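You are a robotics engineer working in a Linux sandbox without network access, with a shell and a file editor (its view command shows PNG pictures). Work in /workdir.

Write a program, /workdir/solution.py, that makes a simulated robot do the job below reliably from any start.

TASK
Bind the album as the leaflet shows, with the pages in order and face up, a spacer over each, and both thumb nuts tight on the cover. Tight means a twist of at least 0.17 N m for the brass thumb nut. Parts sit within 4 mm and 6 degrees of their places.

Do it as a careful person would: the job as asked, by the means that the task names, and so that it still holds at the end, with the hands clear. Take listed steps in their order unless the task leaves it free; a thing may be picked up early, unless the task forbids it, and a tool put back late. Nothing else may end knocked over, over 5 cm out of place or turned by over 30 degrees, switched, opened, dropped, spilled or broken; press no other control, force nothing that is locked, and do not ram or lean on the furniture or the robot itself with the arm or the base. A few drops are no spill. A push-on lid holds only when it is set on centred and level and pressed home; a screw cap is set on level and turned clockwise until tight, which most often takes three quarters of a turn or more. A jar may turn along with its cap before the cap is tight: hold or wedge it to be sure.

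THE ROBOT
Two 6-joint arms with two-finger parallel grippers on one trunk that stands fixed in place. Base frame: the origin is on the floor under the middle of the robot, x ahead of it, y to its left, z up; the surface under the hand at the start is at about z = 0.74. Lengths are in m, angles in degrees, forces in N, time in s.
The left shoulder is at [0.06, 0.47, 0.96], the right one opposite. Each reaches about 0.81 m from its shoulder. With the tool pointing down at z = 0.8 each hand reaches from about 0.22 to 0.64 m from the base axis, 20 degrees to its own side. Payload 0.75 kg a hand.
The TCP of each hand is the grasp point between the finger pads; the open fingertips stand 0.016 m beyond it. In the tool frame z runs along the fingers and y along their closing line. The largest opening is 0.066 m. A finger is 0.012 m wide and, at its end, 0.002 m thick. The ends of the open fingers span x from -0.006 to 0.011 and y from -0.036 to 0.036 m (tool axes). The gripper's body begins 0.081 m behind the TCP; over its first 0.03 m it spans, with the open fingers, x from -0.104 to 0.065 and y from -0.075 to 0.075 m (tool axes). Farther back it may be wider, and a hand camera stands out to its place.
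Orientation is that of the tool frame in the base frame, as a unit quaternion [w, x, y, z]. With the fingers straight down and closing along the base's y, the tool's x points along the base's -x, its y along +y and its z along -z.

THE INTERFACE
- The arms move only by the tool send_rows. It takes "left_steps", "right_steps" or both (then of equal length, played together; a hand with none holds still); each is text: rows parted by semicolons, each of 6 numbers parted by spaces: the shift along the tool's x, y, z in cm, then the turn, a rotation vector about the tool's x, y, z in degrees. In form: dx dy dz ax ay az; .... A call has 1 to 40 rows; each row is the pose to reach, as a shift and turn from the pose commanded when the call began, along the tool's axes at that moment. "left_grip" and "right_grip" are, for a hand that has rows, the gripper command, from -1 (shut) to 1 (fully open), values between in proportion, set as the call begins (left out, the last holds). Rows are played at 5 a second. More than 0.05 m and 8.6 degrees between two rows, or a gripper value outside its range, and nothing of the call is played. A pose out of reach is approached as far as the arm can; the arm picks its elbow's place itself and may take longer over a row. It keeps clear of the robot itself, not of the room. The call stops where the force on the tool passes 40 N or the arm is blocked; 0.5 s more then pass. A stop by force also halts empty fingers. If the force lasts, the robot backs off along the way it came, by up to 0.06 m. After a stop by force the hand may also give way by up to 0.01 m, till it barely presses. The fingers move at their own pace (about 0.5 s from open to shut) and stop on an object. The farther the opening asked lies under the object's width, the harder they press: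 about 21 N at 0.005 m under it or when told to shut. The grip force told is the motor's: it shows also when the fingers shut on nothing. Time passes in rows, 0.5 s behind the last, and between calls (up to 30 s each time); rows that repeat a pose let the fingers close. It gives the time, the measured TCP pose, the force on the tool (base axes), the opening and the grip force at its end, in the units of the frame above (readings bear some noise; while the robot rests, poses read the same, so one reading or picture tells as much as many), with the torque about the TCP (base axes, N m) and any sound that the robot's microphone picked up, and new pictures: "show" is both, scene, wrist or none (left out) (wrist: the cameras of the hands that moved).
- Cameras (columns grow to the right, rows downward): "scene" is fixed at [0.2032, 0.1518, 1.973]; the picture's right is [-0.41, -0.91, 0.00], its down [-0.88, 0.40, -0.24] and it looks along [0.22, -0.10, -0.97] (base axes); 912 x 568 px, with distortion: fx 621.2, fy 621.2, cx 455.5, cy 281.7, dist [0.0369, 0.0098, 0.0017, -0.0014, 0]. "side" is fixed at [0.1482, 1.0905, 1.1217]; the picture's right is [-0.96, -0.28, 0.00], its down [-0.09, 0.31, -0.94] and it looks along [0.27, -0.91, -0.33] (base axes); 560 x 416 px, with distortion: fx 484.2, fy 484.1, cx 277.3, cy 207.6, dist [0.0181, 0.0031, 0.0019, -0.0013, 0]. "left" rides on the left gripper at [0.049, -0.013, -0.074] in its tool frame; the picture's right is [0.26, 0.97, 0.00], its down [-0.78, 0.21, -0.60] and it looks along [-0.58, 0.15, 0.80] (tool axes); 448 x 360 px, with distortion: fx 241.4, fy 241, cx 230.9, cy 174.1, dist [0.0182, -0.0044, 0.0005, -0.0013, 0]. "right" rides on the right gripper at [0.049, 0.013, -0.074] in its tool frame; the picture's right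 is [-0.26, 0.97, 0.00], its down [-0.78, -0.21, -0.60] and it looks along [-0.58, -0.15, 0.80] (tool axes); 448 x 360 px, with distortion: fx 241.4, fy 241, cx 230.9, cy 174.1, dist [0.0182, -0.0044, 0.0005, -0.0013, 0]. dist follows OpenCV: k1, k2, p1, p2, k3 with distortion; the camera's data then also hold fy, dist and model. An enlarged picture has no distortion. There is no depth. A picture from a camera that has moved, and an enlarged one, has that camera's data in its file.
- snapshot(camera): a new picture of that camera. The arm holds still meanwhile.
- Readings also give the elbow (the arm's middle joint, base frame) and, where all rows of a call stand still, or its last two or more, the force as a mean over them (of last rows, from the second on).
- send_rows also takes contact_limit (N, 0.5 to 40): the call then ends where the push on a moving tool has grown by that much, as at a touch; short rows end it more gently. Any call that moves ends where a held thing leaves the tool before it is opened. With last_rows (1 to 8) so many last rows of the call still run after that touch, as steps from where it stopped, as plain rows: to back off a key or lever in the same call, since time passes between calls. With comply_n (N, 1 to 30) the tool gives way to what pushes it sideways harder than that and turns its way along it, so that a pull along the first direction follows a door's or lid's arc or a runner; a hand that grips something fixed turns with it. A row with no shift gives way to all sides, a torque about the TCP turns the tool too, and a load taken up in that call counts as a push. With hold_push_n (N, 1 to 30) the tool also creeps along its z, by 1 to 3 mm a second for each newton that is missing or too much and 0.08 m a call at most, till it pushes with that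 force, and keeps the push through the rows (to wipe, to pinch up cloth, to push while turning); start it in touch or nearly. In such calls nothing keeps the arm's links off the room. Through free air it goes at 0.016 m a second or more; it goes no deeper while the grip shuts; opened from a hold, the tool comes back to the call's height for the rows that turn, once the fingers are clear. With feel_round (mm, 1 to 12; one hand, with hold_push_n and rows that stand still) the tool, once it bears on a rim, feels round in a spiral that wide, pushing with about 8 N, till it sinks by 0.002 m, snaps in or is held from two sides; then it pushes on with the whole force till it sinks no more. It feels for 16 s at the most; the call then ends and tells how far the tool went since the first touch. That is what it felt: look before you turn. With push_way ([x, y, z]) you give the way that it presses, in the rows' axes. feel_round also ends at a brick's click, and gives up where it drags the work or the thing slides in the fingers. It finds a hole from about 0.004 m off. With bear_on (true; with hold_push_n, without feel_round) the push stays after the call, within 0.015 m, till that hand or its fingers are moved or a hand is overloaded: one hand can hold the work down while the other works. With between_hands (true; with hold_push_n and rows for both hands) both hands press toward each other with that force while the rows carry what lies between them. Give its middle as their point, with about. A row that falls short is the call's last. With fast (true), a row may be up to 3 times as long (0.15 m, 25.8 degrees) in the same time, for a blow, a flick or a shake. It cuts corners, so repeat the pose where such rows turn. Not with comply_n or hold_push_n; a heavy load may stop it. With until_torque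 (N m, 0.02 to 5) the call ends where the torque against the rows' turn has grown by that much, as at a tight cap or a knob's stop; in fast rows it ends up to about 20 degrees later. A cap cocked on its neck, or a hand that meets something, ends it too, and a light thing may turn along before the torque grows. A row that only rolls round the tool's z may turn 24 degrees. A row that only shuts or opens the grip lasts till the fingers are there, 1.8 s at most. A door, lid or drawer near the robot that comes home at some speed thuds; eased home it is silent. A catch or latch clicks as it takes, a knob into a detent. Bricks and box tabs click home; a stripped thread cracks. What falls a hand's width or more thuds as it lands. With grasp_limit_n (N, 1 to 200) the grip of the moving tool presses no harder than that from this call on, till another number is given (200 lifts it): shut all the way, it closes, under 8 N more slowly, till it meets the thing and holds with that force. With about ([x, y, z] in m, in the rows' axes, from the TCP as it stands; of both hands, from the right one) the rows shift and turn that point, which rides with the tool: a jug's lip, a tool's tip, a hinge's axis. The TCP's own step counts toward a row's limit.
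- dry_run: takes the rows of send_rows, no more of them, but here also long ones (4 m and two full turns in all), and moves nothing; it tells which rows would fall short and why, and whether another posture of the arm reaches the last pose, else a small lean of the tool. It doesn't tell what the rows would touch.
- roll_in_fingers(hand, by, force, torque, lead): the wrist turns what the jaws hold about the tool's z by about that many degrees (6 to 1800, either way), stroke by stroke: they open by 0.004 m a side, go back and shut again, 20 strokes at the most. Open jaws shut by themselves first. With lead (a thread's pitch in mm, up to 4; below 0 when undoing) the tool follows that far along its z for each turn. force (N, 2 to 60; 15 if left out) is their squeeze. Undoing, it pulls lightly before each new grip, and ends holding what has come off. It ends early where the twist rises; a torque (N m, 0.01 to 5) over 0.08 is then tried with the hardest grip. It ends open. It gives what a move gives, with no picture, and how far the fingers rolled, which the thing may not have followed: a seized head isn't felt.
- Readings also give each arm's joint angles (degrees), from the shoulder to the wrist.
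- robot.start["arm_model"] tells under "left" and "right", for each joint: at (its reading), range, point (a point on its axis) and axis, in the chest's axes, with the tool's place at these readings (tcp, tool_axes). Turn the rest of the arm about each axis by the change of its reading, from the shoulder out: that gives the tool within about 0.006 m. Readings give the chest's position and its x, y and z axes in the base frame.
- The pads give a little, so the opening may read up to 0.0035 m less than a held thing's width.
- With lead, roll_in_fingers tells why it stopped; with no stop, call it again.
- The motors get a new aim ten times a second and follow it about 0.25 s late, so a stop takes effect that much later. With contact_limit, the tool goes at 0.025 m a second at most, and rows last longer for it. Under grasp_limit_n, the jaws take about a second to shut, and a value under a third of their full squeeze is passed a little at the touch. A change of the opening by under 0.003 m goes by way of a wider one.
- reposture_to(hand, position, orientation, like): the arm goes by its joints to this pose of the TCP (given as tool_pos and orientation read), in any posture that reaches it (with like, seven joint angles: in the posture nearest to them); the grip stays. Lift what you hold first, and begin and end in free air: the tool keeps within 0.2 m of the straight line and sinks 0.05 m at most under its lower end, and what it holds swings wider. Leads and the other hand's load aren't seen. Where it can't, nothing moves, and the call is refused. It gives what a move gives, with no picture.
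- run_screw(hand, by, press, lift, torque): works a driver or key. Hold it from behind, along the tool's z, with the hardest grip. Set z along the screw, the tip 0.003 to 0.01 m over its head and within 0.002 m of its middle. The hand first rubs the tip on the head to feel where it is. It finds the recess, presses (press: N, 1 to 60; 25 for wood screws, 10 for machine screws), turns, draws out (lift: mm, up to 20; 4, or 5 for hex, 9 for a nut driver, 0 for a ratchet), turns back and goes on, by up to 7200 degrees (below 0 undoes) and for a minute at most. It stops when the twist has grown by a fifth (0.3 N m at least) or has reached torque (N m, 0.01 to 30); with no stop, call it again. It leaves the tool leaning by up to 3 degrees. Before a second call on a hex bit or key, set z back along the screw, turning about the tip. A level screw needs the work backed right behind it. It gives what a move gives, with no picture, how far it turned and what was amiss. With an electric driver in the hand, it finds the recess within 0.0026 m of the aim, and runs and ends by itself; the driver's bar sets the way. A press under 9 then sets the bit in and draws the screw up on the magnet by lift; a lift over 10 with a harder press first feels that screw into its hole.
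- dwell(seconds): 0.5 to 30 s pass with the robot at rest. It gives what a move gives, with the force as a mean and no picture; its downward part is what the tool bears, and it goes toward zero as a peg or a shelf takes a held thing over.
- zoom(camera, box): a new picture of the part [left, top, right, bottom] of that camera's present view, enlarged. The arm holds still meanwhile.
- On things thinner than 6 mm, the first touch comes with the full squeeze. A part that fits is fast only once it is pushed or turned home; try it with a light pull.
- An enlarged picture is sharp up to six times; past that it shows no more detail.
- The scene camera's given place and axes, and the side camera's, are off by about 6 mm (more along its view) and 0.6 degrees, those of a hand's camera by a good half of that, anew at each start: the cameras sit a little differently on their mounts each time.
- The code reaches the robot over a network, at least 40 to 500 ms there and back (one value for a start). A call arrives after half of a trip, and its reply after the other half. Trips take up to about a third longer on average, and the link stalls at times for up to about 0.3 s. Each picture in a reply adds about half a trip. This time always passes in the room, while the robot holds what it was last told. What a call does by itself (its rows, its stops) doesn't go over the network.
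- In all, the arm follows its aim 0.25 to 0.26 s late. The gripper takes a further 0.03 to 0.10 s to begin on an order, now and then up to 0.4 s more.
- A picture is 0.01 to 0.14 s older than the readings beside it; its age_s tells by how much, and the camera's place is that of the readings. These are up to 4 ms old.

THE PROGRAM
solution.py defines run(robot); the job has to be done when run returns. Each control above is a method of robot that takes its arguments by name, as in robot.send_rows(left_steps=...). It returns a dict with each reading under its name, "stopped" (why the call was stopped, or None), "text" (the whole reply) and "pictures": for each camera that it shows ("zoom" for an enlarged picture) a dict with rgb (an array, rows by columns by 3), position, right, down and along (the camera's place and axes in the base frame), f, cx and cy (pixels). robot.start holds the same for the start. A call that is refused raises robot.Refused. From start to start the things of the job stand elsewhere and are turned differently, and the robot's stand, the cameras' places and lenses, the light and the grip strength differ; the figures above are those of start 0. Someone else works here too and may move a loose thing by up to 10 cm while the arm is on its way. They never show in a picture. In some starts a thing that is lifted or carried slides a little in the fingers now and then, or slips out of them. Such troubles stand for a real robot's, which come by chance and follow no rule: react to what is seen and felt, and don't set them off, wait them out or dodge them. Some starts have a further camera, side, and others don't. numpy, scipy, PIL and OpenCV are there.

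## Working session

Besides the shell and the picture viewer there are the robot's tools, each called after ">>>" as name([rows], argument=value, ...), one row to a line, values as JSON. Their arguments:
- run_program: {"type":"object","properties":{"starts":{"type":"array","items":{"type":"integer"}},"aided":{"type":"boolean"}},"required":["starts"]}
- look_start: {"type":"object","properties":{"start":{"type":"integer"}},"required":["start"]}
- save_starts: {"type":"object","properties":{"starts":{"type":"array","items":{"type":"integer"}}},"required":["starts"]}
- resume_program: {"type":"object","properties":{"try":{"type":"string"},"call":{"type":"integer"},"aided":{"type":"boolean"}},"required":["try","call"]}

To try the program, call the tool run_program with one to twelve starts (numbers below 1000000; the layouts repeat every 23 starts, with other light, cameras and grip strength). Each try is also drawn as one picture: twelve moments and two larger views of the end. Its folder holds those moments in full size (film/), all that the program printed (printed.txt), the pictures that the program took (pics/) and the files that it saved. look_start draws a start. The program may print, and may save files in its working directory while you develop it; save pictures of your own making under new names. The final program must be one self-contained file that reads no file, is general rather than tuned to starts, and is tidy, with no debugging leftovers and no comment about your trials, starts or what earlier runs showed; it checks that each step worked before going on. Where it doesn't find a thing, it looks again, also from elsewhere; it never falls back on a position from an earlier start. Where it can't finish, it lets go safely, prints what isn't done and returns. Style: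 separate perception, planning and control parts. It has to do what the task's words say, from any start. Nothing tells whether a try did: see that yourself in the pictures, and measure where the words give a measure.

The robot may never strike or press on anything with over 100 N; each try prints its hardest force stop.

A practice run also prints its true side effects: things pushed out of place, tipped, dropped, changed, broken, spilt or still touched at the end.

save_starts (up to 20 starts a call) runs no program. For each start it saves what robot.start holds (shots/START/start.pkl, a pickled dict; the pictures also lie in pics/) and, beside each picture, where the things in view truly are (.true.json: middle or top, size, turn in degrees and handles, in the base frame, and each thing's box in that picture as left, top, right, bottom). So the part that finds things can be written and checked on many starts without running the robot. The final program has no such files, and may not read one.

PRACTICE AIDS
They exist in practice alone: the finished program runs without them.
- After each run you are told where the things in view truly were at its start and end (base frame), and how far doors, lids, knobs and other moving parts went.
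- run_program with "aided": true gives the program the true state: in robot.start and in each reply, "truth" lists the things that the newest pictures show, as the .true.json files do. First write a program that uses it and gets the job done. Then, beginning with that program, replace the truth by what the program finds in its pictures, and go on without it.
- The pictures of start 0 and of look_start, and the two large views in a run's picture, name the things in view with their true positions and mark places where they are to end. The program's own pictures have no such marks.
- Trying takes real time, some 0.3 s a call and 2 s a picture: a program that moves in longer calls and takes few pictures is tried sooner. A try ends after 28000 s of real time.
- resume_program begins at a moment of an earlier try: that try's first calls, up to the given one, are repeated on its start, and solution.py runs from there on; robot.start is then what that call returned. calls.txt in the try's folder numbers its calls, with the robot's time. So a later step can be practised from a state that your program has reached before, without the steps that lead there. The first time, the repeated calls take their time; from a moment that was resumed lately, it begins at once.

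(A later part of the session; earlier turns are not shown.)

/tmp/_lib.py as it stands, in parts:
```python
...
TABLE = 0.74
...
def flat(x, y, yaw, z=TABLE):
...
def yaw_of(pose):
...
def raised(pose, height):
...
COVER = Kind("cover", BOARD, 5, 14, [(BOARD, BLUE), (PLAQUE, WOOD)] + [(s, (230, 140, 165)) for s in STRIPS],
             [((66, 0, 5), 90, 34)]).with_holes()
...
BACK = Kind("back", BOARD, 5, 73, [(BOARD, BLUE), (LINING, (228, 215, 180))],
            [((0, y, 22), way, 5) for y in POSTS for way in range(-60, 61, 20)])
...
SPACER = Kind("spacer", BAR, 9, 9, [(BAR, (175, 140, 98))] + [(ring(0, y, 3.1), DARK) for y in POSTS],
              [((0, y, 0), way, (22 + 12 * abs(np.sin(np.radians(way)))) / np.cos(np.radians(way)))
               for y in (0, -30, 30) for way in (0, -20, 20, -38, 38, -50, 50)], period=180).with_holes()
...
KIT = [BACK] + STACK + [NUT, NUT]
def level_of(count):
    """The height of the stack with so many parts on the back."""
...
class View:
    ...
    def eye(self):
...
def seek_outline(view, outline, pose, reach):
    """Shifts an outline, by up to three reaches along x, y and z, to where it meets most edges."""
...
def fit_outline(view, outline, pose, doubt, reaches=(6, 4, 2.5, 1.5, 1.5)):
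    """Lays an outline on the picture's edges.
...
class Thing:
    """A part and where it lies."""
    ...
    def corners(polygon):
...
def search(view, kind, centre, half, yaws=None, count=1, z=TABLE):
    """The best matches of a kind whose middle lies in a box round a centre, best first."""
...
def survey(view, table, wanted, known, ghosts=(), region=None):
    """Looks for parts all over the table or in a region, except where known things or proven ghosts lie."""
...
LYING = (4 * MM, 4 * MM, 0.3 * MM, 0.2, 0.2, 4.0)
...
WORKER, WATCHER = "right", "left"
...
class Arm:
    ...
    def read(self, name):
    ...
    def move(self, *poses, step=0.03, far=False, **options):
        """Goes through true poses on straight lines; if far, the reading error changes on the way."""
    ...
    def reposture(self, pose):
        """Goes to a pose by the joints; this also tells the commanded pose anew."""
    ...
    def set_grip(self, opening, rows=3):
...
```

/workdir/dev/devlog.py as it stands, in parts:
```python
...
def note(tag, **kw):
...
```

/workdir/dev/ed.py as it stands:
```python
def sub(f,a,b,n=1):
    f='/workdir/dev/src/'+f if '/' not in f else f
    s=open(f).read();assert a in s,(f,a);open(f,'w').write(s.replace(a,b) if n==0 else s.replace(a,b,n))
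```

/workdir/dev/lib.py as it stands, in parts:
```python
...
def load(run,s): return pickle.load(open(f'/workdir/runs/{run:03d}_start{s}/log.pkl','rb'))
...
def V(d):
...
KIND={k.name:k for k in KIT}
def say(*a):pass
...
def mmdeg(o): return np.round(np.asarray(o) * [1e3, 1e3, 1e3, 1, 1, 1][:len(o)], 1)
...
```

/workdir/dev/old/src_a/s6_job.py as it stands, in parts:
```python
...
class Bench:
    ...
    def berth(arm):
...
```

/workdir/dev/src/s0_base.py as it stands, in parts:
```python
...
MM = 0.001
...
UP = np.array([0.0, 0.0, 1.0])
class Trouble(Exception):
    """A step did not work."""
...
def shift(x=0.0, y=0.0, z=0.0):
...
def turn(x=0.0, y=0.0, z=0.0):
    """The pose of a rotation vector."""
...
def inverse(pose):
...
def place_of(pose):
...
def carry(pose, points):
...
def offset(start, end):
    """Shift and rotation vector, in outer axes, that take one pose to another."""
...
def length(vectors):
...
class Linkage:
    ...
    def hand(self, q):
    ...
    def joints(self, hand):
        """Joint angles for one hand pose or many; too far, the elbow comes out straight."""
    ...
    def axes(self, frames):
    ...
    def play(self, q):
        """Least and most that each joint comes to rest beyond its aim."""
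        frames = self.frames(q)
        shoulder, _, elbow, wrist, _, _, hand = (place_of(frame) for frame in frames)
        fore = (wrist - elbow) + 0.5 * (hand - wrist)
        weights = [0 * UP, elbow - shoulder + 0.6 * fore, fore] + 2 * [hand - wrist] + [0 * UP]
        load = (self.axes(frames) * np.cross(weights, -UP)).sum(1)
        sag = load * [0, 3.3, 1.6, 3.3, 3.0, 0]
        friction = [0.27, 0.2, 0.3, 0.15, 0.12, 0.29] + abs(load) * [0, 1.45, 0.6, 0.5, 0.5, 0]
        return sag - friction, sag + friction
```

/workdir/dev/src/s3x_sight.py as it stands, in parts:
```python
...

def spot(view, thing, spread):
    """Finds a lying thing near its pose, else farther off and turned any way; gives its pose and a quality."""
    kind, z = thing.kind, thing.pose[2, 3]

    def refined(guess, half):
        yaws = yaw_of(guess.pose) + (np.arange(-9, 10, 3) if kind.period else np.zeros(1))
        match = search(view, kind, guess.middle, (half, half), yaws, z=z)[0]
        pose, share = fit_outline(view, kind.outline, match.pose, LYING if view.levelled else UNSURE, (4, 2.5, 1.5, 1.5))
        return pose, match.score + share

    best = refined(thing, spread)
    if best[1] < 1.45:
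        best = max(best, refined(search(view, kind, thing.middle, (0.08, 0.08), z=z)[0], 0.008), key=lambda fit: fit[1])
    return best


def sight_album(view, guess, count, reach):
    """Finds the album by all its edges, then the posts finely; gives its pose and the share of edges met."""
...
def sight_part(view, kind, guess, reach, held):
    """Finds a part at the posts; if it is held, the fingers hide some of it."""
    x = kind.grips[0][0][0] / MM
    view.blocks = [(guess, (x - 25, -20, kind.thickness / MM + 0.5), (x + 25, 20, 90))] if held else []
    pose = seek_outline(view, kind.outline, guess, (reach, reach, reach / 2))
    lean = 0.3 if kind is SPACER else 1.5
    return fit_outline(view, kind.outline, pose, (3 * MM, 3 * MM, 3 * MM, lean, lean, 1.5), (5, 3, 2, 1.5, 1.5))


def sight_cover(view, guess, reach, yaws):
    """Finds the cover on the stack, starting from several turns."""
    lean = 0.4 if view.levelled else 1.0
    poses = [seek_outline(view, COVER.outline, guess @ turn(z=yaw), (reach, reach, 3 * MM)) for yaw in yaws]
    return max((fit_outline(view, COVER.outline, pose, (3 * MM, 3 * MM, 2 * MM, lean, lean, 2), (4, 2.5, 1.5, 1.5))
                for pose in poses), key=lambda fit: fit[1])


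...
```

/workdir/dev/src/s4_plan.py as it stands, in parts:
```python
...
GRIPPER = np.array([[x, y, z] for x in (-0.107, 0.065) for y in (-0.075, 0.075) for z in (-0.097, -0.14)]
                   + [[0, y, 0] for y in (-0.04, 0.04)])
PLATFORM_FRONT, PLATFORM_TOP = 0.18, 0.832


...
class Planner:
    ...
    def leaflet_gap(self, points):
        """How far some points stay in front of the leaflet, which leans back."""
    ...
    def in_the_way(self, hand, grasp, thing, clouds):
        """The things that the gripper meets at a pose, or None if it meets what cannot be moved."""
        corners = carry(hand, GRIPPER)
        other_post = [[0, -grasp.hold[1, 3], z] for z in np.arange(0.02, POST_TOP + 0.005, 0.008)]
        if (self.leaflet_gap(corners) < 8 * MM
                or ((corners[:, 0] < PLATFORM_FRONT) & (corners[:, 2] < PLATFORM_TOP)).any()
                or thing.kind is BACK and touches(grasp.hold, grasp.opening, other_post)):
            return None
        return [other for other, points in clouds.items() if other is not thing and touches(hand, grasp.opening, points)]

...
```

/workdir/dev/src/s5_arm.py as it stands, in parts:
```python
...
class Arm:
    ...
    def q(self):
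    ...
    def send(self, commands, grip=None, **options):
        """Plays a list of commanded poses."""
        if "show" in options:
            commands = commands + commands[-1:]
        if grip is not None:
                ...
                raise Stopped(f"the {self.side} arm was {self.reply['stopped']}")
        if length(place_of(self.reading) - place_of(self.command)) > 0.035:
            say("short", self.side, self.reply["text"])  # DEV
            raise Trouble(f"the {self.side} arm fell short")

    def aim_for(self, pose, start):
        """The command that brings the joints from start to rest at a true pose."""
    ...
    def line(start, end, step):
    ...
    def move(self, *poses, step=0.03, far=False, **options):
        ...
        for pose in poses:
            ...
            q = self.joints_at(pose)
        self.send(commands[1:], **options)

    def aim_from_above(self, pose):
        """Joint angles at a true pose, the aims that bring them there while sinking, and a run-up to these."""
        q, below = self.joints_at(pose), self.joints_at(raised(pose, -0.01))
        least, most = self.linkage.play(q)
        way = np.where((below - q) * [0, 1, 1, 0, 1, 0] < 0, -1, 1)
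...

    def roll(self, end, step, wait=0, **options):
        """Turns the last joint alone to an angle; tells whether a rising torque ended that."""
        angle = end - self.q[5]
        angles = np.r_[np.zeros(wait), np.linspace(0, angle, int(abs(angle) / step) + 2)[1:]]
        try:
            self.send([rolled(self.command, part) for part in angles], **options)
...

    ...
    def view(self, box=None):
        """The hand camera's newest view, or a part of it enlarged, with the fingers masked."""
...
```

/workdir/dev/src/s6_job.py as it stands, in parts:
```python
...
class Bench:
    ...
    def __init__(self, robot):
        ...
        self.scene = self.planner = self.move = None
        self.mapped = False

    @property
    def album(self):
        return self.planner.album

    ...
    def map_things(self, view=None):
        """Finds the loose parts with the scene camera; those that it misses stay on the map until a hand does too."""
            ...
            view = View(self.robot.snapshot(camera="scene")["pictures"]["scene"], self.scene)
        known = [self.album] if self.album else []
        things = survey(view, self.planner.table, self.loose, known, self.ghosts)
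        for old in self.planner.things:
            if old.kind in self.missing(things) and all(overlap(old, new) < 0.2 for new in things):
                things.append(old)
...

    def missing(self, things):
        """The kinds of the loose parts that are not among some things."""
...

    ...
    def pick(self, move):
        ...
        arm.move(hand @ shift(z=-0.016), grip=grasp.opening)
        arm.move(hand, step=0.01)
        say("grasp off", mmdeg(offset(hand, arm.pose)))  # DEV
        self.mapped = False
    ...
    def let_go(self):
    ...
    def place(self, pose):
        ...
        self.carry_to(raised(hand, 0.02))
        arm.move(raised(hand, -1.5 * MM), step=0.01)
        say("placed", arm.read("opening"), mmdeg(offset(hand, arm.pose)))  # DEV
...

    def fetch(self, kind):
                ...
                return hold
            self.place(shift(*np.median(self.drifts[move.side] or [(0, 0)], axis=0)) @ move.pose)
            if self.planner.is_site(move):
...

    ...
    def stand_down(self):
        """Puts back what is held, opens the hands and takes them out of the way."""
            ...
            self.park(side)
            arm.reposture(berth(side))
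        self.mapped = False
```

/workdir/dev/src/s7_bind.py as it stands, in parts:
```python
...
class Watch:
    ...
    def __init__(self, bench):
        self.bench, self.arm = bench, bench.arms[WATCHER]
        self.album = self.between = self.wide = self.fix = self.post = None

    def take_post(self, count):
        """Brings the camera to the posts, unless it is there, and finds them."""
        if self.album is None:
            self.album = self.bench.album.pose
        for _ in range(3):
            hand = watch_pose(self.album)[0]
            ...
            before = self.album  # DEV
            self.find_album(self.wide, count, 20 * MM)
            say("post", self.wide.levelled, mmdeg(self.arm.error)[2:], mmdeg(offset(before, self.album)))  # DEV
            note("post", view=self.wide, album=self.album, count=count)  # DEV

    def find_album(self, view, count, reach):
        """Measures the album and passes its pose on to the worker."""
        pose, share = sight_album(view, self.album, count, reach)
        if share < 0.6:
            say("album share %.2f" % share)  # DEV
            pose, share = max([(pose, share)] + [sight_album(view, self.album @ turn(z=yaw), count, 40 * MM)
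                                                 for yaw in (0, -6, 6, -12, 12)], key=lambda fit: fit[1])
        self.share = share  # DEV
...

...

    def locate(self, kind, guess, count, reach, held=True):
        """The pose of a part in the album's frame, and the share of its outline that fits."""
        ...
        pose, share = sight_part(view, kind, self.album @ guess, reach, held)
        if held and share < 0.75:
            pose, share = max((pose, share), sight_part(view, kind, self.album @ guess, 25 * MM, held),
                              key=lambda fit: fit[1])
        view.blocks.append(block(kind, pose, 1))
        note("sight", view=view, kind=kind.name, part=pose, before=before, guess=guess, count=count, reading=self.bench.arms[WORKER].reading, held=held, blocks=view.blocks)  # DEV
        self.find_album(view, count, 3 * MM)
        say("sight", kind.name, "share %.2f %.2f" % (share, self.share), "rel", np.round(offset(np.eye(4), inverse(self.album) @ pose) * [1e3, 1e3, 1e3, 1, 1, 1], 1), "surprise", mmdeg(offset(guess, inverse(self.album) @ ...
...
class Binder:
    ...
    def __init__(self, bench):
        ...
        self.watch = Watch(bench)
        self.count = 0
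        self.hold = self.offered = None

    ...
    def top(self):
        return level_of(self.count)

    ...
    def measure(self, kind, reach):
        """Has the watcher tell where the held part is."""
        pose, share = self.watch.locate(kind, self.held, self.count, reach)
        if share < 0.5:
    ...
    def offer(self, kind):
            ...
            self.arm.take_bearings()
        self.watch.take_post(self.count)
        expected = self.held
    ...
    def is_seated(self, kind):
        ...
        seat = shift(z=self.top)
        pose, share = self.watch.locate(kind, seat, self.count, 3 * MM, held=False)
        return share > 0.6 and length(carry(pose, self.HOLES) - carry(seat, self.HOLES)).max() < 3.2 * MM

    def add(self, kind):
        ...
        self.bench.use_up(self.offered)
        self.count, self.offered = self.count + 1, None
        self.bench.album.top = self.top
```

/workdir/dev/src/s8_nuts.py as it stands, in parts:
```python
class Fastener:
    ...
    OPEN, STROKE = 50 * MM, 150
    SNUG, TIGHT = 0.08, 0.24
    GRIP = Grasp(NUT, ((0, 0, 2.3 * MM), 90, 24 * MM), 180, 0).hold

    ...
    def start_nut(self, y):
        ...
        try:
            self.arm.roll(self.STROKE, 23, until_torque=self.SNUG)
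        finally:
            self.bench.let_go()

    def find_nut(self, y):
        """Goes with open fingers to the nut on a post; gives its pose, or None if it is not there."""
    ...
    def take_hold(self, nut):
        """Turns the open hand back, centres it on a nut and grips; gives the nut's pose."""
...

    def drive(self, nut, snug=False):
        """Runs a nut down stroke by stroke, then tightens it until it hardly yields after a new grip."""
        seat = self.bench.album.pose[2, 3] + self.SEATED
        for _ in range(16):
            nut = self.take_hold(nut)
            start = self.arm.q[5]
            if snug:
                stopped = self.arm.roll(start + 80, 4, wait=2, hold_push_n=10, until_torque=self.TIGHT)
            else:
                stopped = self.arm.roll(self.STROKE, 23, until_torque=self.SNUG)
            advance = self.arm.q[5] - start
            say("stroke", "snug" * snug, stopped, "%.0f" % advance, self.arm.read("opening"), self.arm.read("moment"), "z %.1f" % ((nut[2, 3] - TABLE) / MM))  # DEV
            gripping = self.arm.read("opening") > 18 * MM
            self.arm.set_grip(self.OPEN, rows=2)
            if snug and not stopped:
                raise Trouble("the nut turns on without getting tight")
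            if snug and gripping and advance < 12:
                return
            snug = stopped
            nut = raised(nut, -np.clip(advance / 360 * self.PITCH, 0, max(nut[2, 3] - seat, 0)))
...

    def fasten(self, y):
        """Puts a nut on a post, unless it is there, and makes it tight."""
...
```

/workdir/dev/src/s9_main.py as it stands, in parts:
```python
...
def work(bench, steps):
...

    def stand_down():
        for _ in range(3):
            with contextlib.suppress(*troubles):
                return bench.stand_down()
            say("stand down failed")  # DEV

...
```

```bash
cd /workdir/dev; python - <<'EOF'
from ed import sub
# stiffness
sub('s0_base.py','''        return sag - friction, sag + friction
''','''        return sag - friction, sag + friction

    def lead_for(self, q, force):
        """How far the joints' aims must lead for an upright hand to press straight down with a force in N."""
        frames = self.frames(q)
        levers = [place_of(frames[-1]) - place_of(frame) for frame in frames[:6]]
        return (self.axes(frames) * np.cross(levers, -force * UP)).sum(1) * [0, 0.7, 0.65, 0, 0, 0]
''')
sub('s5_arm.py','''        if length(place_of(self.reading) - place_of(self.command)) > 0.035:
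            say("short", self.side, self.reply["text"])  # DEV
            raise Trouble(f"the {self.side} arm fell short")
''','')
sub('s5_arm.py','''        self.send(commands[1:], **options)
''','''        self.send(commands[1:], **options)
        if "out of reach" in self.reply["text"]: say("reach", self.side, [l for l in self.reply["text"].split("\\n") if "out of reach" in l][0][-110:])  # DEV
        if length(place_of(self.reading) - place_of(self.command)) > 0.035:
            raise Trouble(f"the {self.side} arm fell short")
''')
sub('s5_arm.py','''    def roll(self, end, step, wait=0, **options):
        """Turns the last joint alone to an angle; tells whether a rising torque ended that."""
        angle = end - self.q[5]
        angles = np.r_[np.zeros(wait), np.linspace(0, angle, int(abs(angle) / step) + 2)[1:]]
''','''    def bear_down(self, force):
        """Presses on what the hand holds or touches; a force of 0 eases off."""
        aim = self.linkage.joints(self.aim_for(self.pose, self.q)) + self.linkage.lead_for(self.q, force)
        commands = self.line(self.command, self.linkage.hand(aim), 0.015)
        self.send(commands + commands[-1:])

    def roll(self, end, step, **options):
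        """Turns the last joint alone to an angle; tells whether a rising torque ended that."""
        angle = end - self.q[5]
        angles = np.linspace(0, angle, int(abs(angle) / step) + 2)[1:]
''')
# body
sub('s4_plan.py','''PLATFORM_FRONT, PLATFORM_TOP = 0.18, 0.832
''','''WRIST = np.array([[x, y, -0.097] for x in (-0.045, 0.05) for y in (-0.03, 0.03)]
                 + [[0, -0.075, -0.097], [0, 0.075, -0.097], [-0.06, 0, -0.17]])
BODY_FRONT, BODY_TOP = 0.195, 0.935
''')
sub('s4_plan.py','''        corners = carry(hand, GRIPPER)
''','''        wrist = carry(hand, WRIST)
''')
sub('s4_plan.py','''self.leaflet_gap(corners) < 8 * MM
                or ((corners[:, 0] < PLATFORM_FRONT) & (corners[:, 2] < PLATFORM_TOP)).any()''','''self.leaflet_gap(carry(hand, GRIPPER)) < 8 * MM
                or ((wrist[:, 0] < BODY_FRONT) & (wrist[:, 2] < BODY_TOP)).any()''')
# sight
sub('s3x_sight.py','''    """Finds a part at the posts; if it is held, the fingers hide some of it."""
    x = kind.grips[0][0][0] / MM
    view.blocks = [(guess, (x - 25, -20, kind.thickness / MM + 0.5), (x + 25, 20, 90))] if held else []
    pose = seek_outline(view, kind.outline, guess, (reach, reach, reach / 2))
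    lean = 0.3 if kind is SPACER else 1.5
    return fit_outline(view, kind.outline, pose, (3 * MM, 3 * MM, 3 * MM, lean, lean, 1.5), (5, 3, 2, 1.5, 1.5))
''','''    """Finds a part at the posts, which may have tipped or slid in the fingers; these hide some of it."""
    x = kind.grips[0][0][0] / MM
    view.blocks = [(guess, (x - 25, -20, kind.thickness / MM + 0.5), (x + 25, 20, 90))] if held else []
    lean = 0.3 if kind is SPACER else 1.5
    doubt = (3 * MM, 3 * MM, 3 * MM, lean, lean, 1.5)

    def fitted(pose, far):
        if far:
            pose = seek_outline(view, kind.outline, pose, (far, far, far / 2))
        return fit_outline(view, kind.outline, pose, doubt, (5, 3, 2, 1.5, 1.5))

    fits = [fitted(guess, 0), fitted(guess, reach)]
    if best_of(fits)[1] < 0.9:
        fits += [fitted(guess @ shift(x * MM) @ turn(y=tip) @ shift(-x * MM), 6 * MM) for tip in (-4, 0, 3, 6, 10)]
    if best_of(fits)[1] < 0.75 and held:
        fits += [fitted(guess @ turn(x=roll), 25 * MM) for roll in (-5, 0, 5)]
    return best_of(fits)
''')
sub('s3x_sight.py','''def spot(view''','''def best_of(fits):
    """The best of some pairs of a pose and its quality."""
    return max(fits, key=lambda fit: fit[1])


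def spot(view''')
sub('s3x_sight.py','''best = max(best, refined(search(view, kind, thing.middle, (0.08, 0.08), z=z)[0], 0.008), key=lambda fit: fit[1])''','''best = best_of([best, refined(search(view, kind, thing.middle, (0.08, 0.08), z=z)[0], 0.008)])''')
sub('s3x_sight.py','''def sight_cover(view, guess, reach, yaws):
    """Finds the cover on the stack, starting from several turns."""
    lean = 0.4 if view.levelled else 1.0
    poses = [seek_outline(view, COVER.outline, guess @ turn(z=yaw), (reach, reach, 3 * MM)) for yaw in yaws]
    return max((fit_outline(view, COVER.outline, pose, (3 * MM, 3 * MM, 2 * MM, lean, lean, 2), (4, 2.5, 1.5, 1.5))
                for pose in poses), key=lambda fit: fit[1])
''','''def sight_cover(view, guess, reach, yaws):
    """Finds the cover on the stack, starting from several turns; its height is known to a tenth of the reach."""
    doubt = (3 * MM, 3 * MM, reach / 10, 0.4, 0.4, 2)
    poses = [seek_outline(view, COVER.outline, guess @ turn(z=yaw), (reach, reach, reach / 5)) for yaw in yaws]
    return best_of(fit_outline(view, COVER.outline, pose, doubt, (4, 2.5, 1.5, 1.5)) for pose in poses)
''')
sub('s7_bind.py','''            pose, share = max([(pose, share)] + [sight_album(view, self.album @ turn(z=yaw), count, 40 * MM)
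                                                 for yaw in (0, -6, 6, -12, 12)], key=lambda fit: fit[1])''','''            pose, share = best_of([(pose, share)] + [sight_album(view, self.album @ turn(z=yaw), count, 40 * MM)
                                                     for yaw in (0, -6, 6, -12, 12)])''')
sub('s7_bind.py','''        if held and share < 0.75:
            pose, share = max((pose, share), sight_part(view, kind, self.album @ guess, 25 * MM, held),
                              key=lambda fit: fit[1])
''','')
EOF
cat > d6.py <<'EOF'
from lib import *
import sys
run=int(sys.argv[1]);t=0;N=0
for s in map(int,sys.argv[2:]):
    n=0
    for tag,d in load(run,s):
        if tag=='call': n+=1
        if tag=='sight':
            v=V(d['view']);k=KIND[d['kind']];t0=time.time()
            p,sh=sight_part(v,k,d['before']@d['guess'],4*MM,d['held']);t+=time.time()-t0;N+=1
            ch=np.abs(carry(p,[[0,.032,0],[0,-.032,0]])-carry(d['part'],[[0,.032,0],[0,-.032,0]])).max()*1e3
            if ch>.7 or sh<.8: print(s,n,k.name,'%.2f'%sh,'change %.1f'%ch,mmdeg(offset(np.eye(4),inverse(d['before'])@p)))
print(N,t/N)
EOF
python d6.py 35 0 1 2 3
```

```text
0 76 orange page 0.78 change 16.5 [ 5.8  0.2 77.5  0.3 -4.5  2.2]
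1 104 orange page 0.96 change 4.3 [-0.7  5.4  5.6  0.1  0.1  0.5]
1 153 green page 0.99 change 5.8 [-0.2  3.3 82.2  0.4 -0.1 -0.1]
1 275 purple page 0.97 change 6.7 [-0.4 -0.3 40.   0.   7.7 -0. ]
1 482 cover 0.96 change 5.9 [-1.1  0.4 74.3 -0.   8.5 -0.1]
1 493 cover 0.44 change 0.1 [ 6.6 -5.  57.9 -0.   0.3 -0.1]
2 63 orange page 0.97 change 1.5 [-5.4  0.7  6.3 -0.1 -0.2 -0. ]
2 191 spacer 0.92 change 2.3 [-1.7 -1.  32.5 -0.5  0.2  4. ]
3 119 green page 0.96 change 1.6 [-1.4  1.  19.7  0.2 -0.   0.1]
3 175 purple page 0.90 change 1.1 [ 2.6 -1.7 85.  -2.3 -0.4 -0.2]
3 259 yellow page 0.97 change 5.7 [-0.  -0.  46.4  0.4  4.1  0.1]
3 361 spacer 0.88 change 4.7 [-0.7  0.4 54.1  0.2 -0.2 -2.7]
3 401 cover 0.90 change 1.0 [-0.3  0.5 80.1  0.   0.6  0. ]
233 0.04571862998438495
```

```bash
cd /workdir/dev; grep -E "^\[(7[0-9]|8[0-2])\] (sight|closed|look|post)" ../runs/035_start0/say.txt | cut -c1-170; grep -E "^\[(17[5-8]|259|361|365)\] (sight)" ../runs/035_start3/say.txt | cut -c1-170; python d2.py 35 0 76; cp /tmp/a.png /tmp/b.png; python d2.py 35 3 175 361; python - <<'EOF'
import cv2,numpy as np
a=cv2.imread('/tmp/b.png')[:,:520];b=cv2.imread('/tmp/a.png')[:,:1040]
cv2.imwrite('/tmp/a.png',np.hstack([a,b]))
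EOF
```

```text
[72] closed 0.0306 21.2 off [ 1.6  0.4  2.4  0.3 -0.4 -0. ]
[75] post True [ 2.6 -1.   0.8 -0.3] [ -6.8 -11.6  -0.2   0.3   0.   -2.1]
[76] sight orange page share 0.74 1.00 rel [-10.1  -0.9  76.7   0.4  -2.6   2.8] surprise [ -9.9   0.3 -10.4   0.4  -2.6   0.7] album [ 0.3  0.1  0.6 -0.1]
[78] sight orange page share 0.99 1.00 rel [ 2.   1.5 79.5  0.3 -1.5 -0.5] surprise [ 0.8  2.1  1.2  0.2 -1.5 -0.6] album [ 0. -0. -0.  0.]
[81] sight orange page share 0.97 0.99 rel [ 0.1  0.4 68.3  0.2  0.2 -0.3] surprise [0.1 0.3 1.2 0.2 0.3 0. ] album [-0.1  0.  -0.   0. ]
[175] sight purple page share 0.78 0.93 rel [ 1.3 -2.3 84.4 -1.  -0.7 -0.4] surprise [ 2.4 -1.4 -3.5 -0.9 -0.6 -0.6] album [ 0.3 -0.4  0.2  0.3]
[177] sight purple page share 0.99 0.92 rel [-3.5  1.5 81.9 -1.4  0.5 -0.3] surprise [-2.9  2.2  2.2 -1.3  0.2 -0.1] album [-0.  -0.2  0.2  0.1]
[259] sight yellow page share 0.80 0.88 rel [-5.8 -0.1 45.4  0.2  2.6  0.3] surprise [-5.7 -0.5  5.6  0.2  2.3  0.6] album [-0.  -0.2 -0.1 -0. ]
[361] sight spacer share 0.52 0.80 rel [-3.7  0.8 53.8 -0.2 -0.2  0.4] surprise [-2.9  0.8 -0.3 -0.1  0.1  0.5] album [-0.1 -0.   0.1  0. ]
[365] sight spacer share 0.97 0.88 rel [-0.1 -0.2 50.8  0.1 -0.  -0.5] surprise [-0.1 -0.2 -0.2  0.1 -0.  -0.5] album [-0.1 -0.  -0.3  0.1]
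```

View /tmp/a.png

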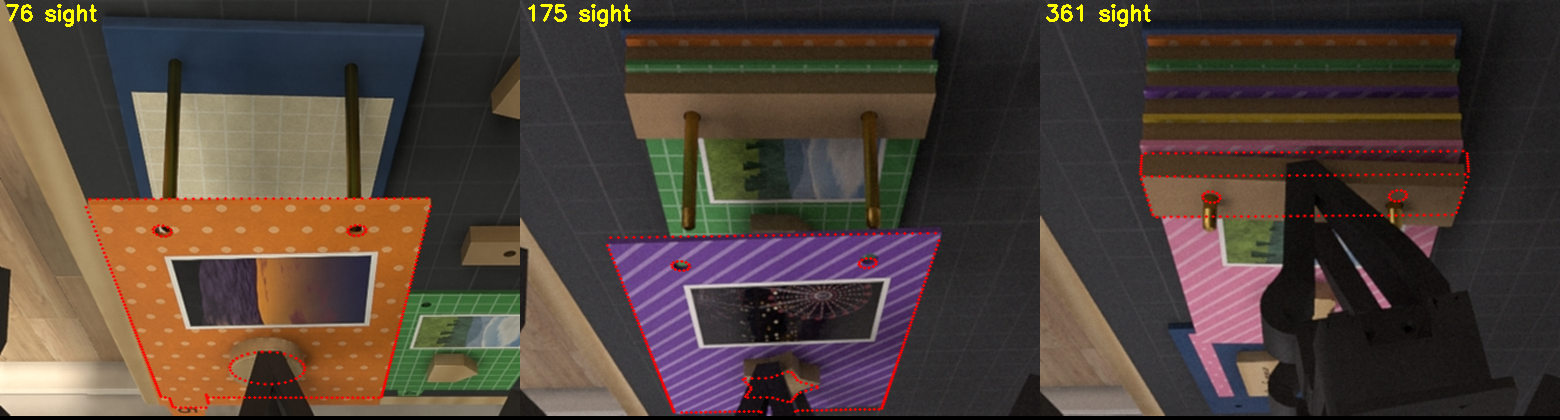

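```bash
cd /workdir/dev; python - <<'EOF'
from ed import sub
sub('s3x_sight.py','''    if best_of(fits)[1] < 0.75 and held:
        fits += [fitted(guess @ turn(x=roll), 25 * MM) for roll in (-5, 0, 5)]
    return best_of(fits)
''','''    if best_of(fits)[1] < 0.8 and held:
        fits += [fitted(guess @ turn(x=roll), 25 * MM) for roll in (-5, 0, 5)]
    if best_of(fits)[1] < 0.93:
        fits += [fitted(pose, far) for pose, _ in sorted(fits, key=lambda fit: -fit[1])[:4] for far in (0, 5 * MM)]
    return best_of(fits)
''')
EOF
python d6.py 35 0 1 2 3
```

```text
0 76 orange page 0.98 change 2.2 [-8.5 -0.3 76.4  0.2 -4.5  2.2]
1 104 orange page 0.96 change 4.3 [-0.7  5.4  5.6  0.1  0.1  0.5]
1 153 green page 0.99 change 5.8 [-0.2  3.3 82.2  0.4 -0.1 -0.1]
1 275 purple page 0.97 change 6.7 [-0.4 -0.3 40.   0.   7.7 -0. ]
1 482 cover 0.96 change 5.9 [-1.1  0.4 74.3 -0.   8.5 -0.1]
1 493 cover 0.45 change 16.4 [-5.9  5.7 65.4 -0.3  7.6 -0.5]
2 63 orange page 0.97 change 1.5 [-5.4  0.7  6.3 -0.1 -0.2 -0. ]
2 191 spacer 0.92 change 2.3 [-1.7 -1.  32.5 -0.6  0.2  3.8]
3 119 green page 0.96 change 1.6 [-1.4  1.  19.7  0.2 -0.   0.1]
3 175 purple page 0.90 change 1.1 [ 2.6 -1.7 85.  -2.3 -0.4 -0.2]
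3 259 yellow page 0.97 change 5.7 [-0.  -0.  46.4  0.4  4.1  0.1]
3 361 spacer 0.89 change 4.7 [-0.7  0.4 54.1  0.4 -0.2 -2.5]
3 401 cover 0.90 change 1.0 [-0.3  0.5 80.1  0.   0.6  0. ]
3 409 cover 0.83 change 0.7 [-0.2 -0.4 66.  -0.1  2.9 -0.1]
3 413 cover 0.81 change 4.1 [ 5.1 -0.7 60.  -0.   1.7 -0.2]
233 0.057821363850212915
```

```bash
cd /workdir/dev; python - <<'EOF'
from ed import sub
sub('s3x_sight.py','''        return fit_outline(view, kind.outline, pose, doubt, (5, 3, 2, 1.5, 1.5))
''','''        pose, share = fit_outline(view, kind.outline, pose, doubt, (5, 3, 2, 1.5, 1.5))
        return pose, share - np.clip(length(offset(guess, pose)[:3]) / MM - 2, 0, 5) / 60
''')
sub('s3x_sight.py','''    if best_of(fits)[1] < 0.8 and held:''','''    if best_of(fits)[1] < 0.75 and held:''')

# album found anew in the scene picture
sub('s6_job.py','''        known = [self.album] if self.album else []
        things = survey(''','''        known = [self.album] if self.album else []
        if known:
            self.map_album(view)
        things = survey(''')
sub('s6_job.py','''    def missing(self, things):''','''    def map_album(self, view):
        """Follows the album, by its uppermost broad part, if that has clearly moved."""
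        album = self.album
        count = max(index for index, kind in enumerate(KIT[:self.count + 1]) if kind is not SPACER)
        kind, level = KIT[count], level_of(count) - KIT[count].thickness
        match = search(view, kind, album.middle, (0.16, 0.16), z=TABLE + level)[0]
        pose = fit_outline(view, kind.outline, match.pose, LYING, (2, 1.5, 1))[0]
        pose = shift(*self.drift(WORKER)) @ flat(*pose[:2, 3], yaw_of(pose))
        change = offset(album.pose, pose)
        say("map album %.2f" % match.score, mmdeg(change))  # DEV
        if match.score > 0.6 and (length(change[:2]) > 0.015 or abs(change[5]) > 7):
            self.planner.album = Thing(BACK, pose)
            self.album.top = album.top

    def drift(self, side):
        """How far an arm's positions lie from the scene camera's."""
        return np.median(self.drifts[side] or [(0, 0)], axis=0)

    def missing(self, things):''')
sub('s6_job.py','''shift(*np.median(self.drifts[move.side] or [(0, 0)], axis=0)) @ move.pose''','''shift(*self.drift(move.side)) @ move.pose''')
sub('s6_job.py','''        self.mapped = False

    @property
    def album(self):''','''        self.mapped = False
        self.count = 0

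    @property
    def album(self):''')
sub('s6_job.py','''        arm.move(hand, step=0.01)
        say("grasp''','''        arm.move(hand, step=0.006)
        say("grasp''')
sub('s6_job.py','''        arm.move(raised(hand, -1.5 * MM), step=0.01)''','''        arm.move(raised(hand, -1.5 * MM), step=0.006)''')
sub('s6_job.py','''            arm.reposture(berth(side))
        self.mapped = False
''','''            arm.reposture(berth(side))
        self.mapped = False

    def recover(self):
        """Clears the hands away after a step has failed, and sees how things lie."""
        self.stand_down()
        if self.planner:
            self.map_things()
''')
s=open('src/s7_bind.py').read()
s=s.replace('''        self.album = self.between = self.wide = self.fix = self.post = None

    def take_post(self, count):
        """Brings the camera to the posts, unless it is there, and finds them."""
        if self.album is None:
            self.album = self.bench.album.pose
''','''        self.watched = self.album = self.between = self.wide = self.fix = self.post = None

    def take_post(self):
        """Brings the camera to the posts, unless it is there, and finds them."""
        if self.watched is not self.bench.album:
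            self.watched, self.between, self.post = self.bench.album, None, None
            self.album = shift(*self.bench.drift(WATCHER) - self.bench.drift(WORKER)) @ self.watched.pose
''')
s=s.replace("self.find_album(self.wide, count, 20 * MM)","self.find_album(self.wide, 20 * MM)")
s=s.replace('note("post", view=self.wide, album=self.album, count=count)','note("post", view=self.wide, album=self.album, count=self.bench.count)')
s=s.replace('''    def find_album(self, view, count, reach):
        """Measures the album and passes its pose on to the worker."""
''','''    def find_album(self, view, reach):
        """Measures the album and passes its pose on to the worker."""
        count = self.bench.count
''')
s=s.replace("def locate(self, kind, guess, count, reach, held=True):","def locate(self, kind, guess, reach, held=True):")
s=s.replace("guess=guess, count=count,","guess=guess, count=self.bench.count,")
s=s.replace("self.find_album(view, count, 3 * MM)","self.find_album(view, 3 * MM)")
s=s.replace("        self.count = 0\n","")
s=s.replace("level_of(self.count)","level_of(self.bench.count)")
s=s.replace("self.watch.locate(kind, self.held, self.count, reach)","self.watch.locate(kind, self.held, reach)")
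s=s.replace("self.watch.take_post(self.count)","self.watch.take_post()")
s=s.replace('''        pose, share = self.watch.locate(kind, seat, self.count, 3 * MM, held=False)
        return share > 0.6 and length(carry(pose, self.HOLES) - carry(seat, self.HOLES)).max() < 3.2 * MM
''','''        for _ in range(2):
            pose, share = self.watch.locate(kind, seat, 3 * MM, held=False)
            if share > 0.6 and length(carry(pose, self.HOLES) - carry(seat, self.HOLES)).max() < 3.2 * MM:
                return True
        return False
''')
s=s.replace("self.count, self.offered = self.count + 1, None","self.bench.count, self.offered = self.bench.count + 1, None")
open('src/s7_bind.py','w').write(s)

sub('s8_nuts.py','''    SNUG, TIGHT = 0.08, 0.24
''','''    PRESS, SNUG, TIGHT = 11.0, 0.12, 0.25
''')
sub('s8_nuts.py','''        try:
            self.arm.roll(self.STROKE, 23, until_torque=self.SNUG)
        finally:
            self.bench.let_go()
''','''        try:
            self.stroke(self.STROKE, 23, self.SNUG, self.PRESS / 3)
        finally:
            self.bench.let_go()

    def stroke(self, end, step, torque, press):
        """Turns the gripped nut while pressing the album to the table; tells whether the torque rose."""
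        self.arm.bear_down(press)
        force = self.arm.read("force")  # DEV
        start = self.arm.q[5]  # DEV
        stopped = self.arm.roll(end, step, until_torque=torque)
        say("stroke", torque, stopped, "%.0f" % (self.arm.q[5] - start), force, self.arm.read("opening"), self.arm.read("moment"), "z %.1f" % ((self.arm.pose[2, 3] - TABLE) / MM))  # DEV
        if not stopped:
            self.arm.bear_down(0.0)
        return stopped and self.arm.read("opening") > 18 * MM
''')
s=open('src/s8_nuts.py').read()
a=s.index("    def drive(");b=s.index("    def fasten(")
s=s[:a]+'''    def drive(self, nut, snug=False):
        """Runs a nut down in quick strokes until it is snug, then slowly until it is tight."""
        seat = self.bench.album.pose[2, 3] + self.SEATED
        for _ in range(16):
            nut = self.take_hold(nut)
            start = self.arm.q[5]
            if snug:
                stopped = self.stroke(start + 100, 4, self.TIGHT, self.PRESS)
            else:
                stopped = self.stroke(self.STROKE, 23, self.SNUG, self.PRESS)
            advance = self.arm.q[5] - start
            self.arm.set_grip(self.OPEN, rows=2)
            if snug and stopped:
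                return
            snug = stopped
            nut = raised(nut, -np.clip(advance / 360 * self.PITCH, 0, max(nut[2, 3] - seat, 0)))
        raise Trouble("the nut does not get tight")

'''+s[b:]
open('src/s8_nuts.py','w').write(s)

sub('s9_main.py','''    def stand_down():
        for _ in range(3):
            with contextlib.suppress(*troubles):
                return bench.stand_down()
''','''    def insist(action):
        for _ in range(3):
            with contextlib.suppress(*troubles):
                return action()
''')
sub('s9_main.py','''                stand_down()
        else:''','''                insist(bench.recover)
        else:''')
sub('s9_main.py','''    stand_down()
    return []''','''    insist(bench.stand_down)
    return []''')
EOF
python d6.py 35 0 1 2 3; grep -n "count" src/s7_bind.py | cut -c1-120; timeout 400 python simplan.py 1 3 6 2>&1 | tail -12 | cut -c1-200
```

```text
0 76 orange page 0.89 change 2.2 [-8.5 -0.3 76.4  0.2 -4.5  2.2]
1 104 orange page 0.90 change 4.3 [-0.6  5.4  5.6  0.1  0.1  0.5]
1 153 green page 0.94 change 5.8 [-0.2  3.3 82.2  0.4 -0.1 -0.1]
1 275 purple page 0.89 change 6.7 [-0.5 -0.3 40.1  0.   7.7 -0. ]
1 482 cover 0.91 change 6.3 [-0.6  0.4 73.9 -0.   8.4 -0.1]
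1 493 cover 0.37 change 16.4 [-5.9  5.7 65.4 -0.3  7.6 -0.5]
2 63 orange page 0.91 change 1.5 [-5.4  0.7  6.3 -0.1 -0.2 -0. ]
2 191 spacer 0.92 change 2.3 [-1.7 -1.  32.5 -0.6  0.2  3.8]
3 119 green page 0.96 change 1.6 [-1.4  1.  19.7  0.2 -0.   0.1]
3 175 purple page 0.95 change 1.4 [ 0.2 -1.7 84.7 -2.3 -0.7 -0.2]
3 259 yellow page 0.90 change 5.7 [-0.  -0.  46.4  0.4  4.1  0.1]
3 361 spacer 0.89 change 4.7 [-0.7  0.4 54.1  0.4 -0.2 -2.5]
3 401 cover 0.90 change 1.0 [-0.3  0.5 80.1  0.   0.6  0. ]
233 0.06763317451968213
31:            note("post", view=self.wide, album=self.album, count=self.bench.count)  # DEV
35:        count = self.bench.count
36:        pose, share = sight_album(view, self.album, count, reach)
39:            pose, share = best_of([(pose, share)] + [sight_album(view, self.album @ turn(z=yaw), count, 40 * MM)
43:            note("lost", view=view, album=self.album, count=count)  # DEV
71:        note("sight", view=view, kind=kind.name, part=pose, before=before, guess=guess, count=self.bench.count, readi
94:        return level_of(self.bench.count)
171:        self.bench.count, self.offered = self.bench.count + 1, None
1 [0.23 0.6 ] (0.39, -0.19, -60) 6s 8 gre:r spa:r bac:r33 | ora:l +10 + + + pur:l +10 + yel:l +-10 + pin:l +-10 + + + nut:r-10 +
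3 [0.23 0.67] (0.36, -0.19, -90) 5s 8 gre:r bac:r-33 | ora:l10 + + + + pur:l-10 + + yel:l-10 + + pin:l-10 + +-10 + nut:l10 + nut:l +
6 [0.19 0.6 ] (0.42, -0.24, -90) 8s 11 bac:l spa:r bac:r10 | gre:r ora:l + + + + pur:l + + yel:l10 + + pin:l + spa:r-18 + cov:r26 + + nut:l-10 +
```

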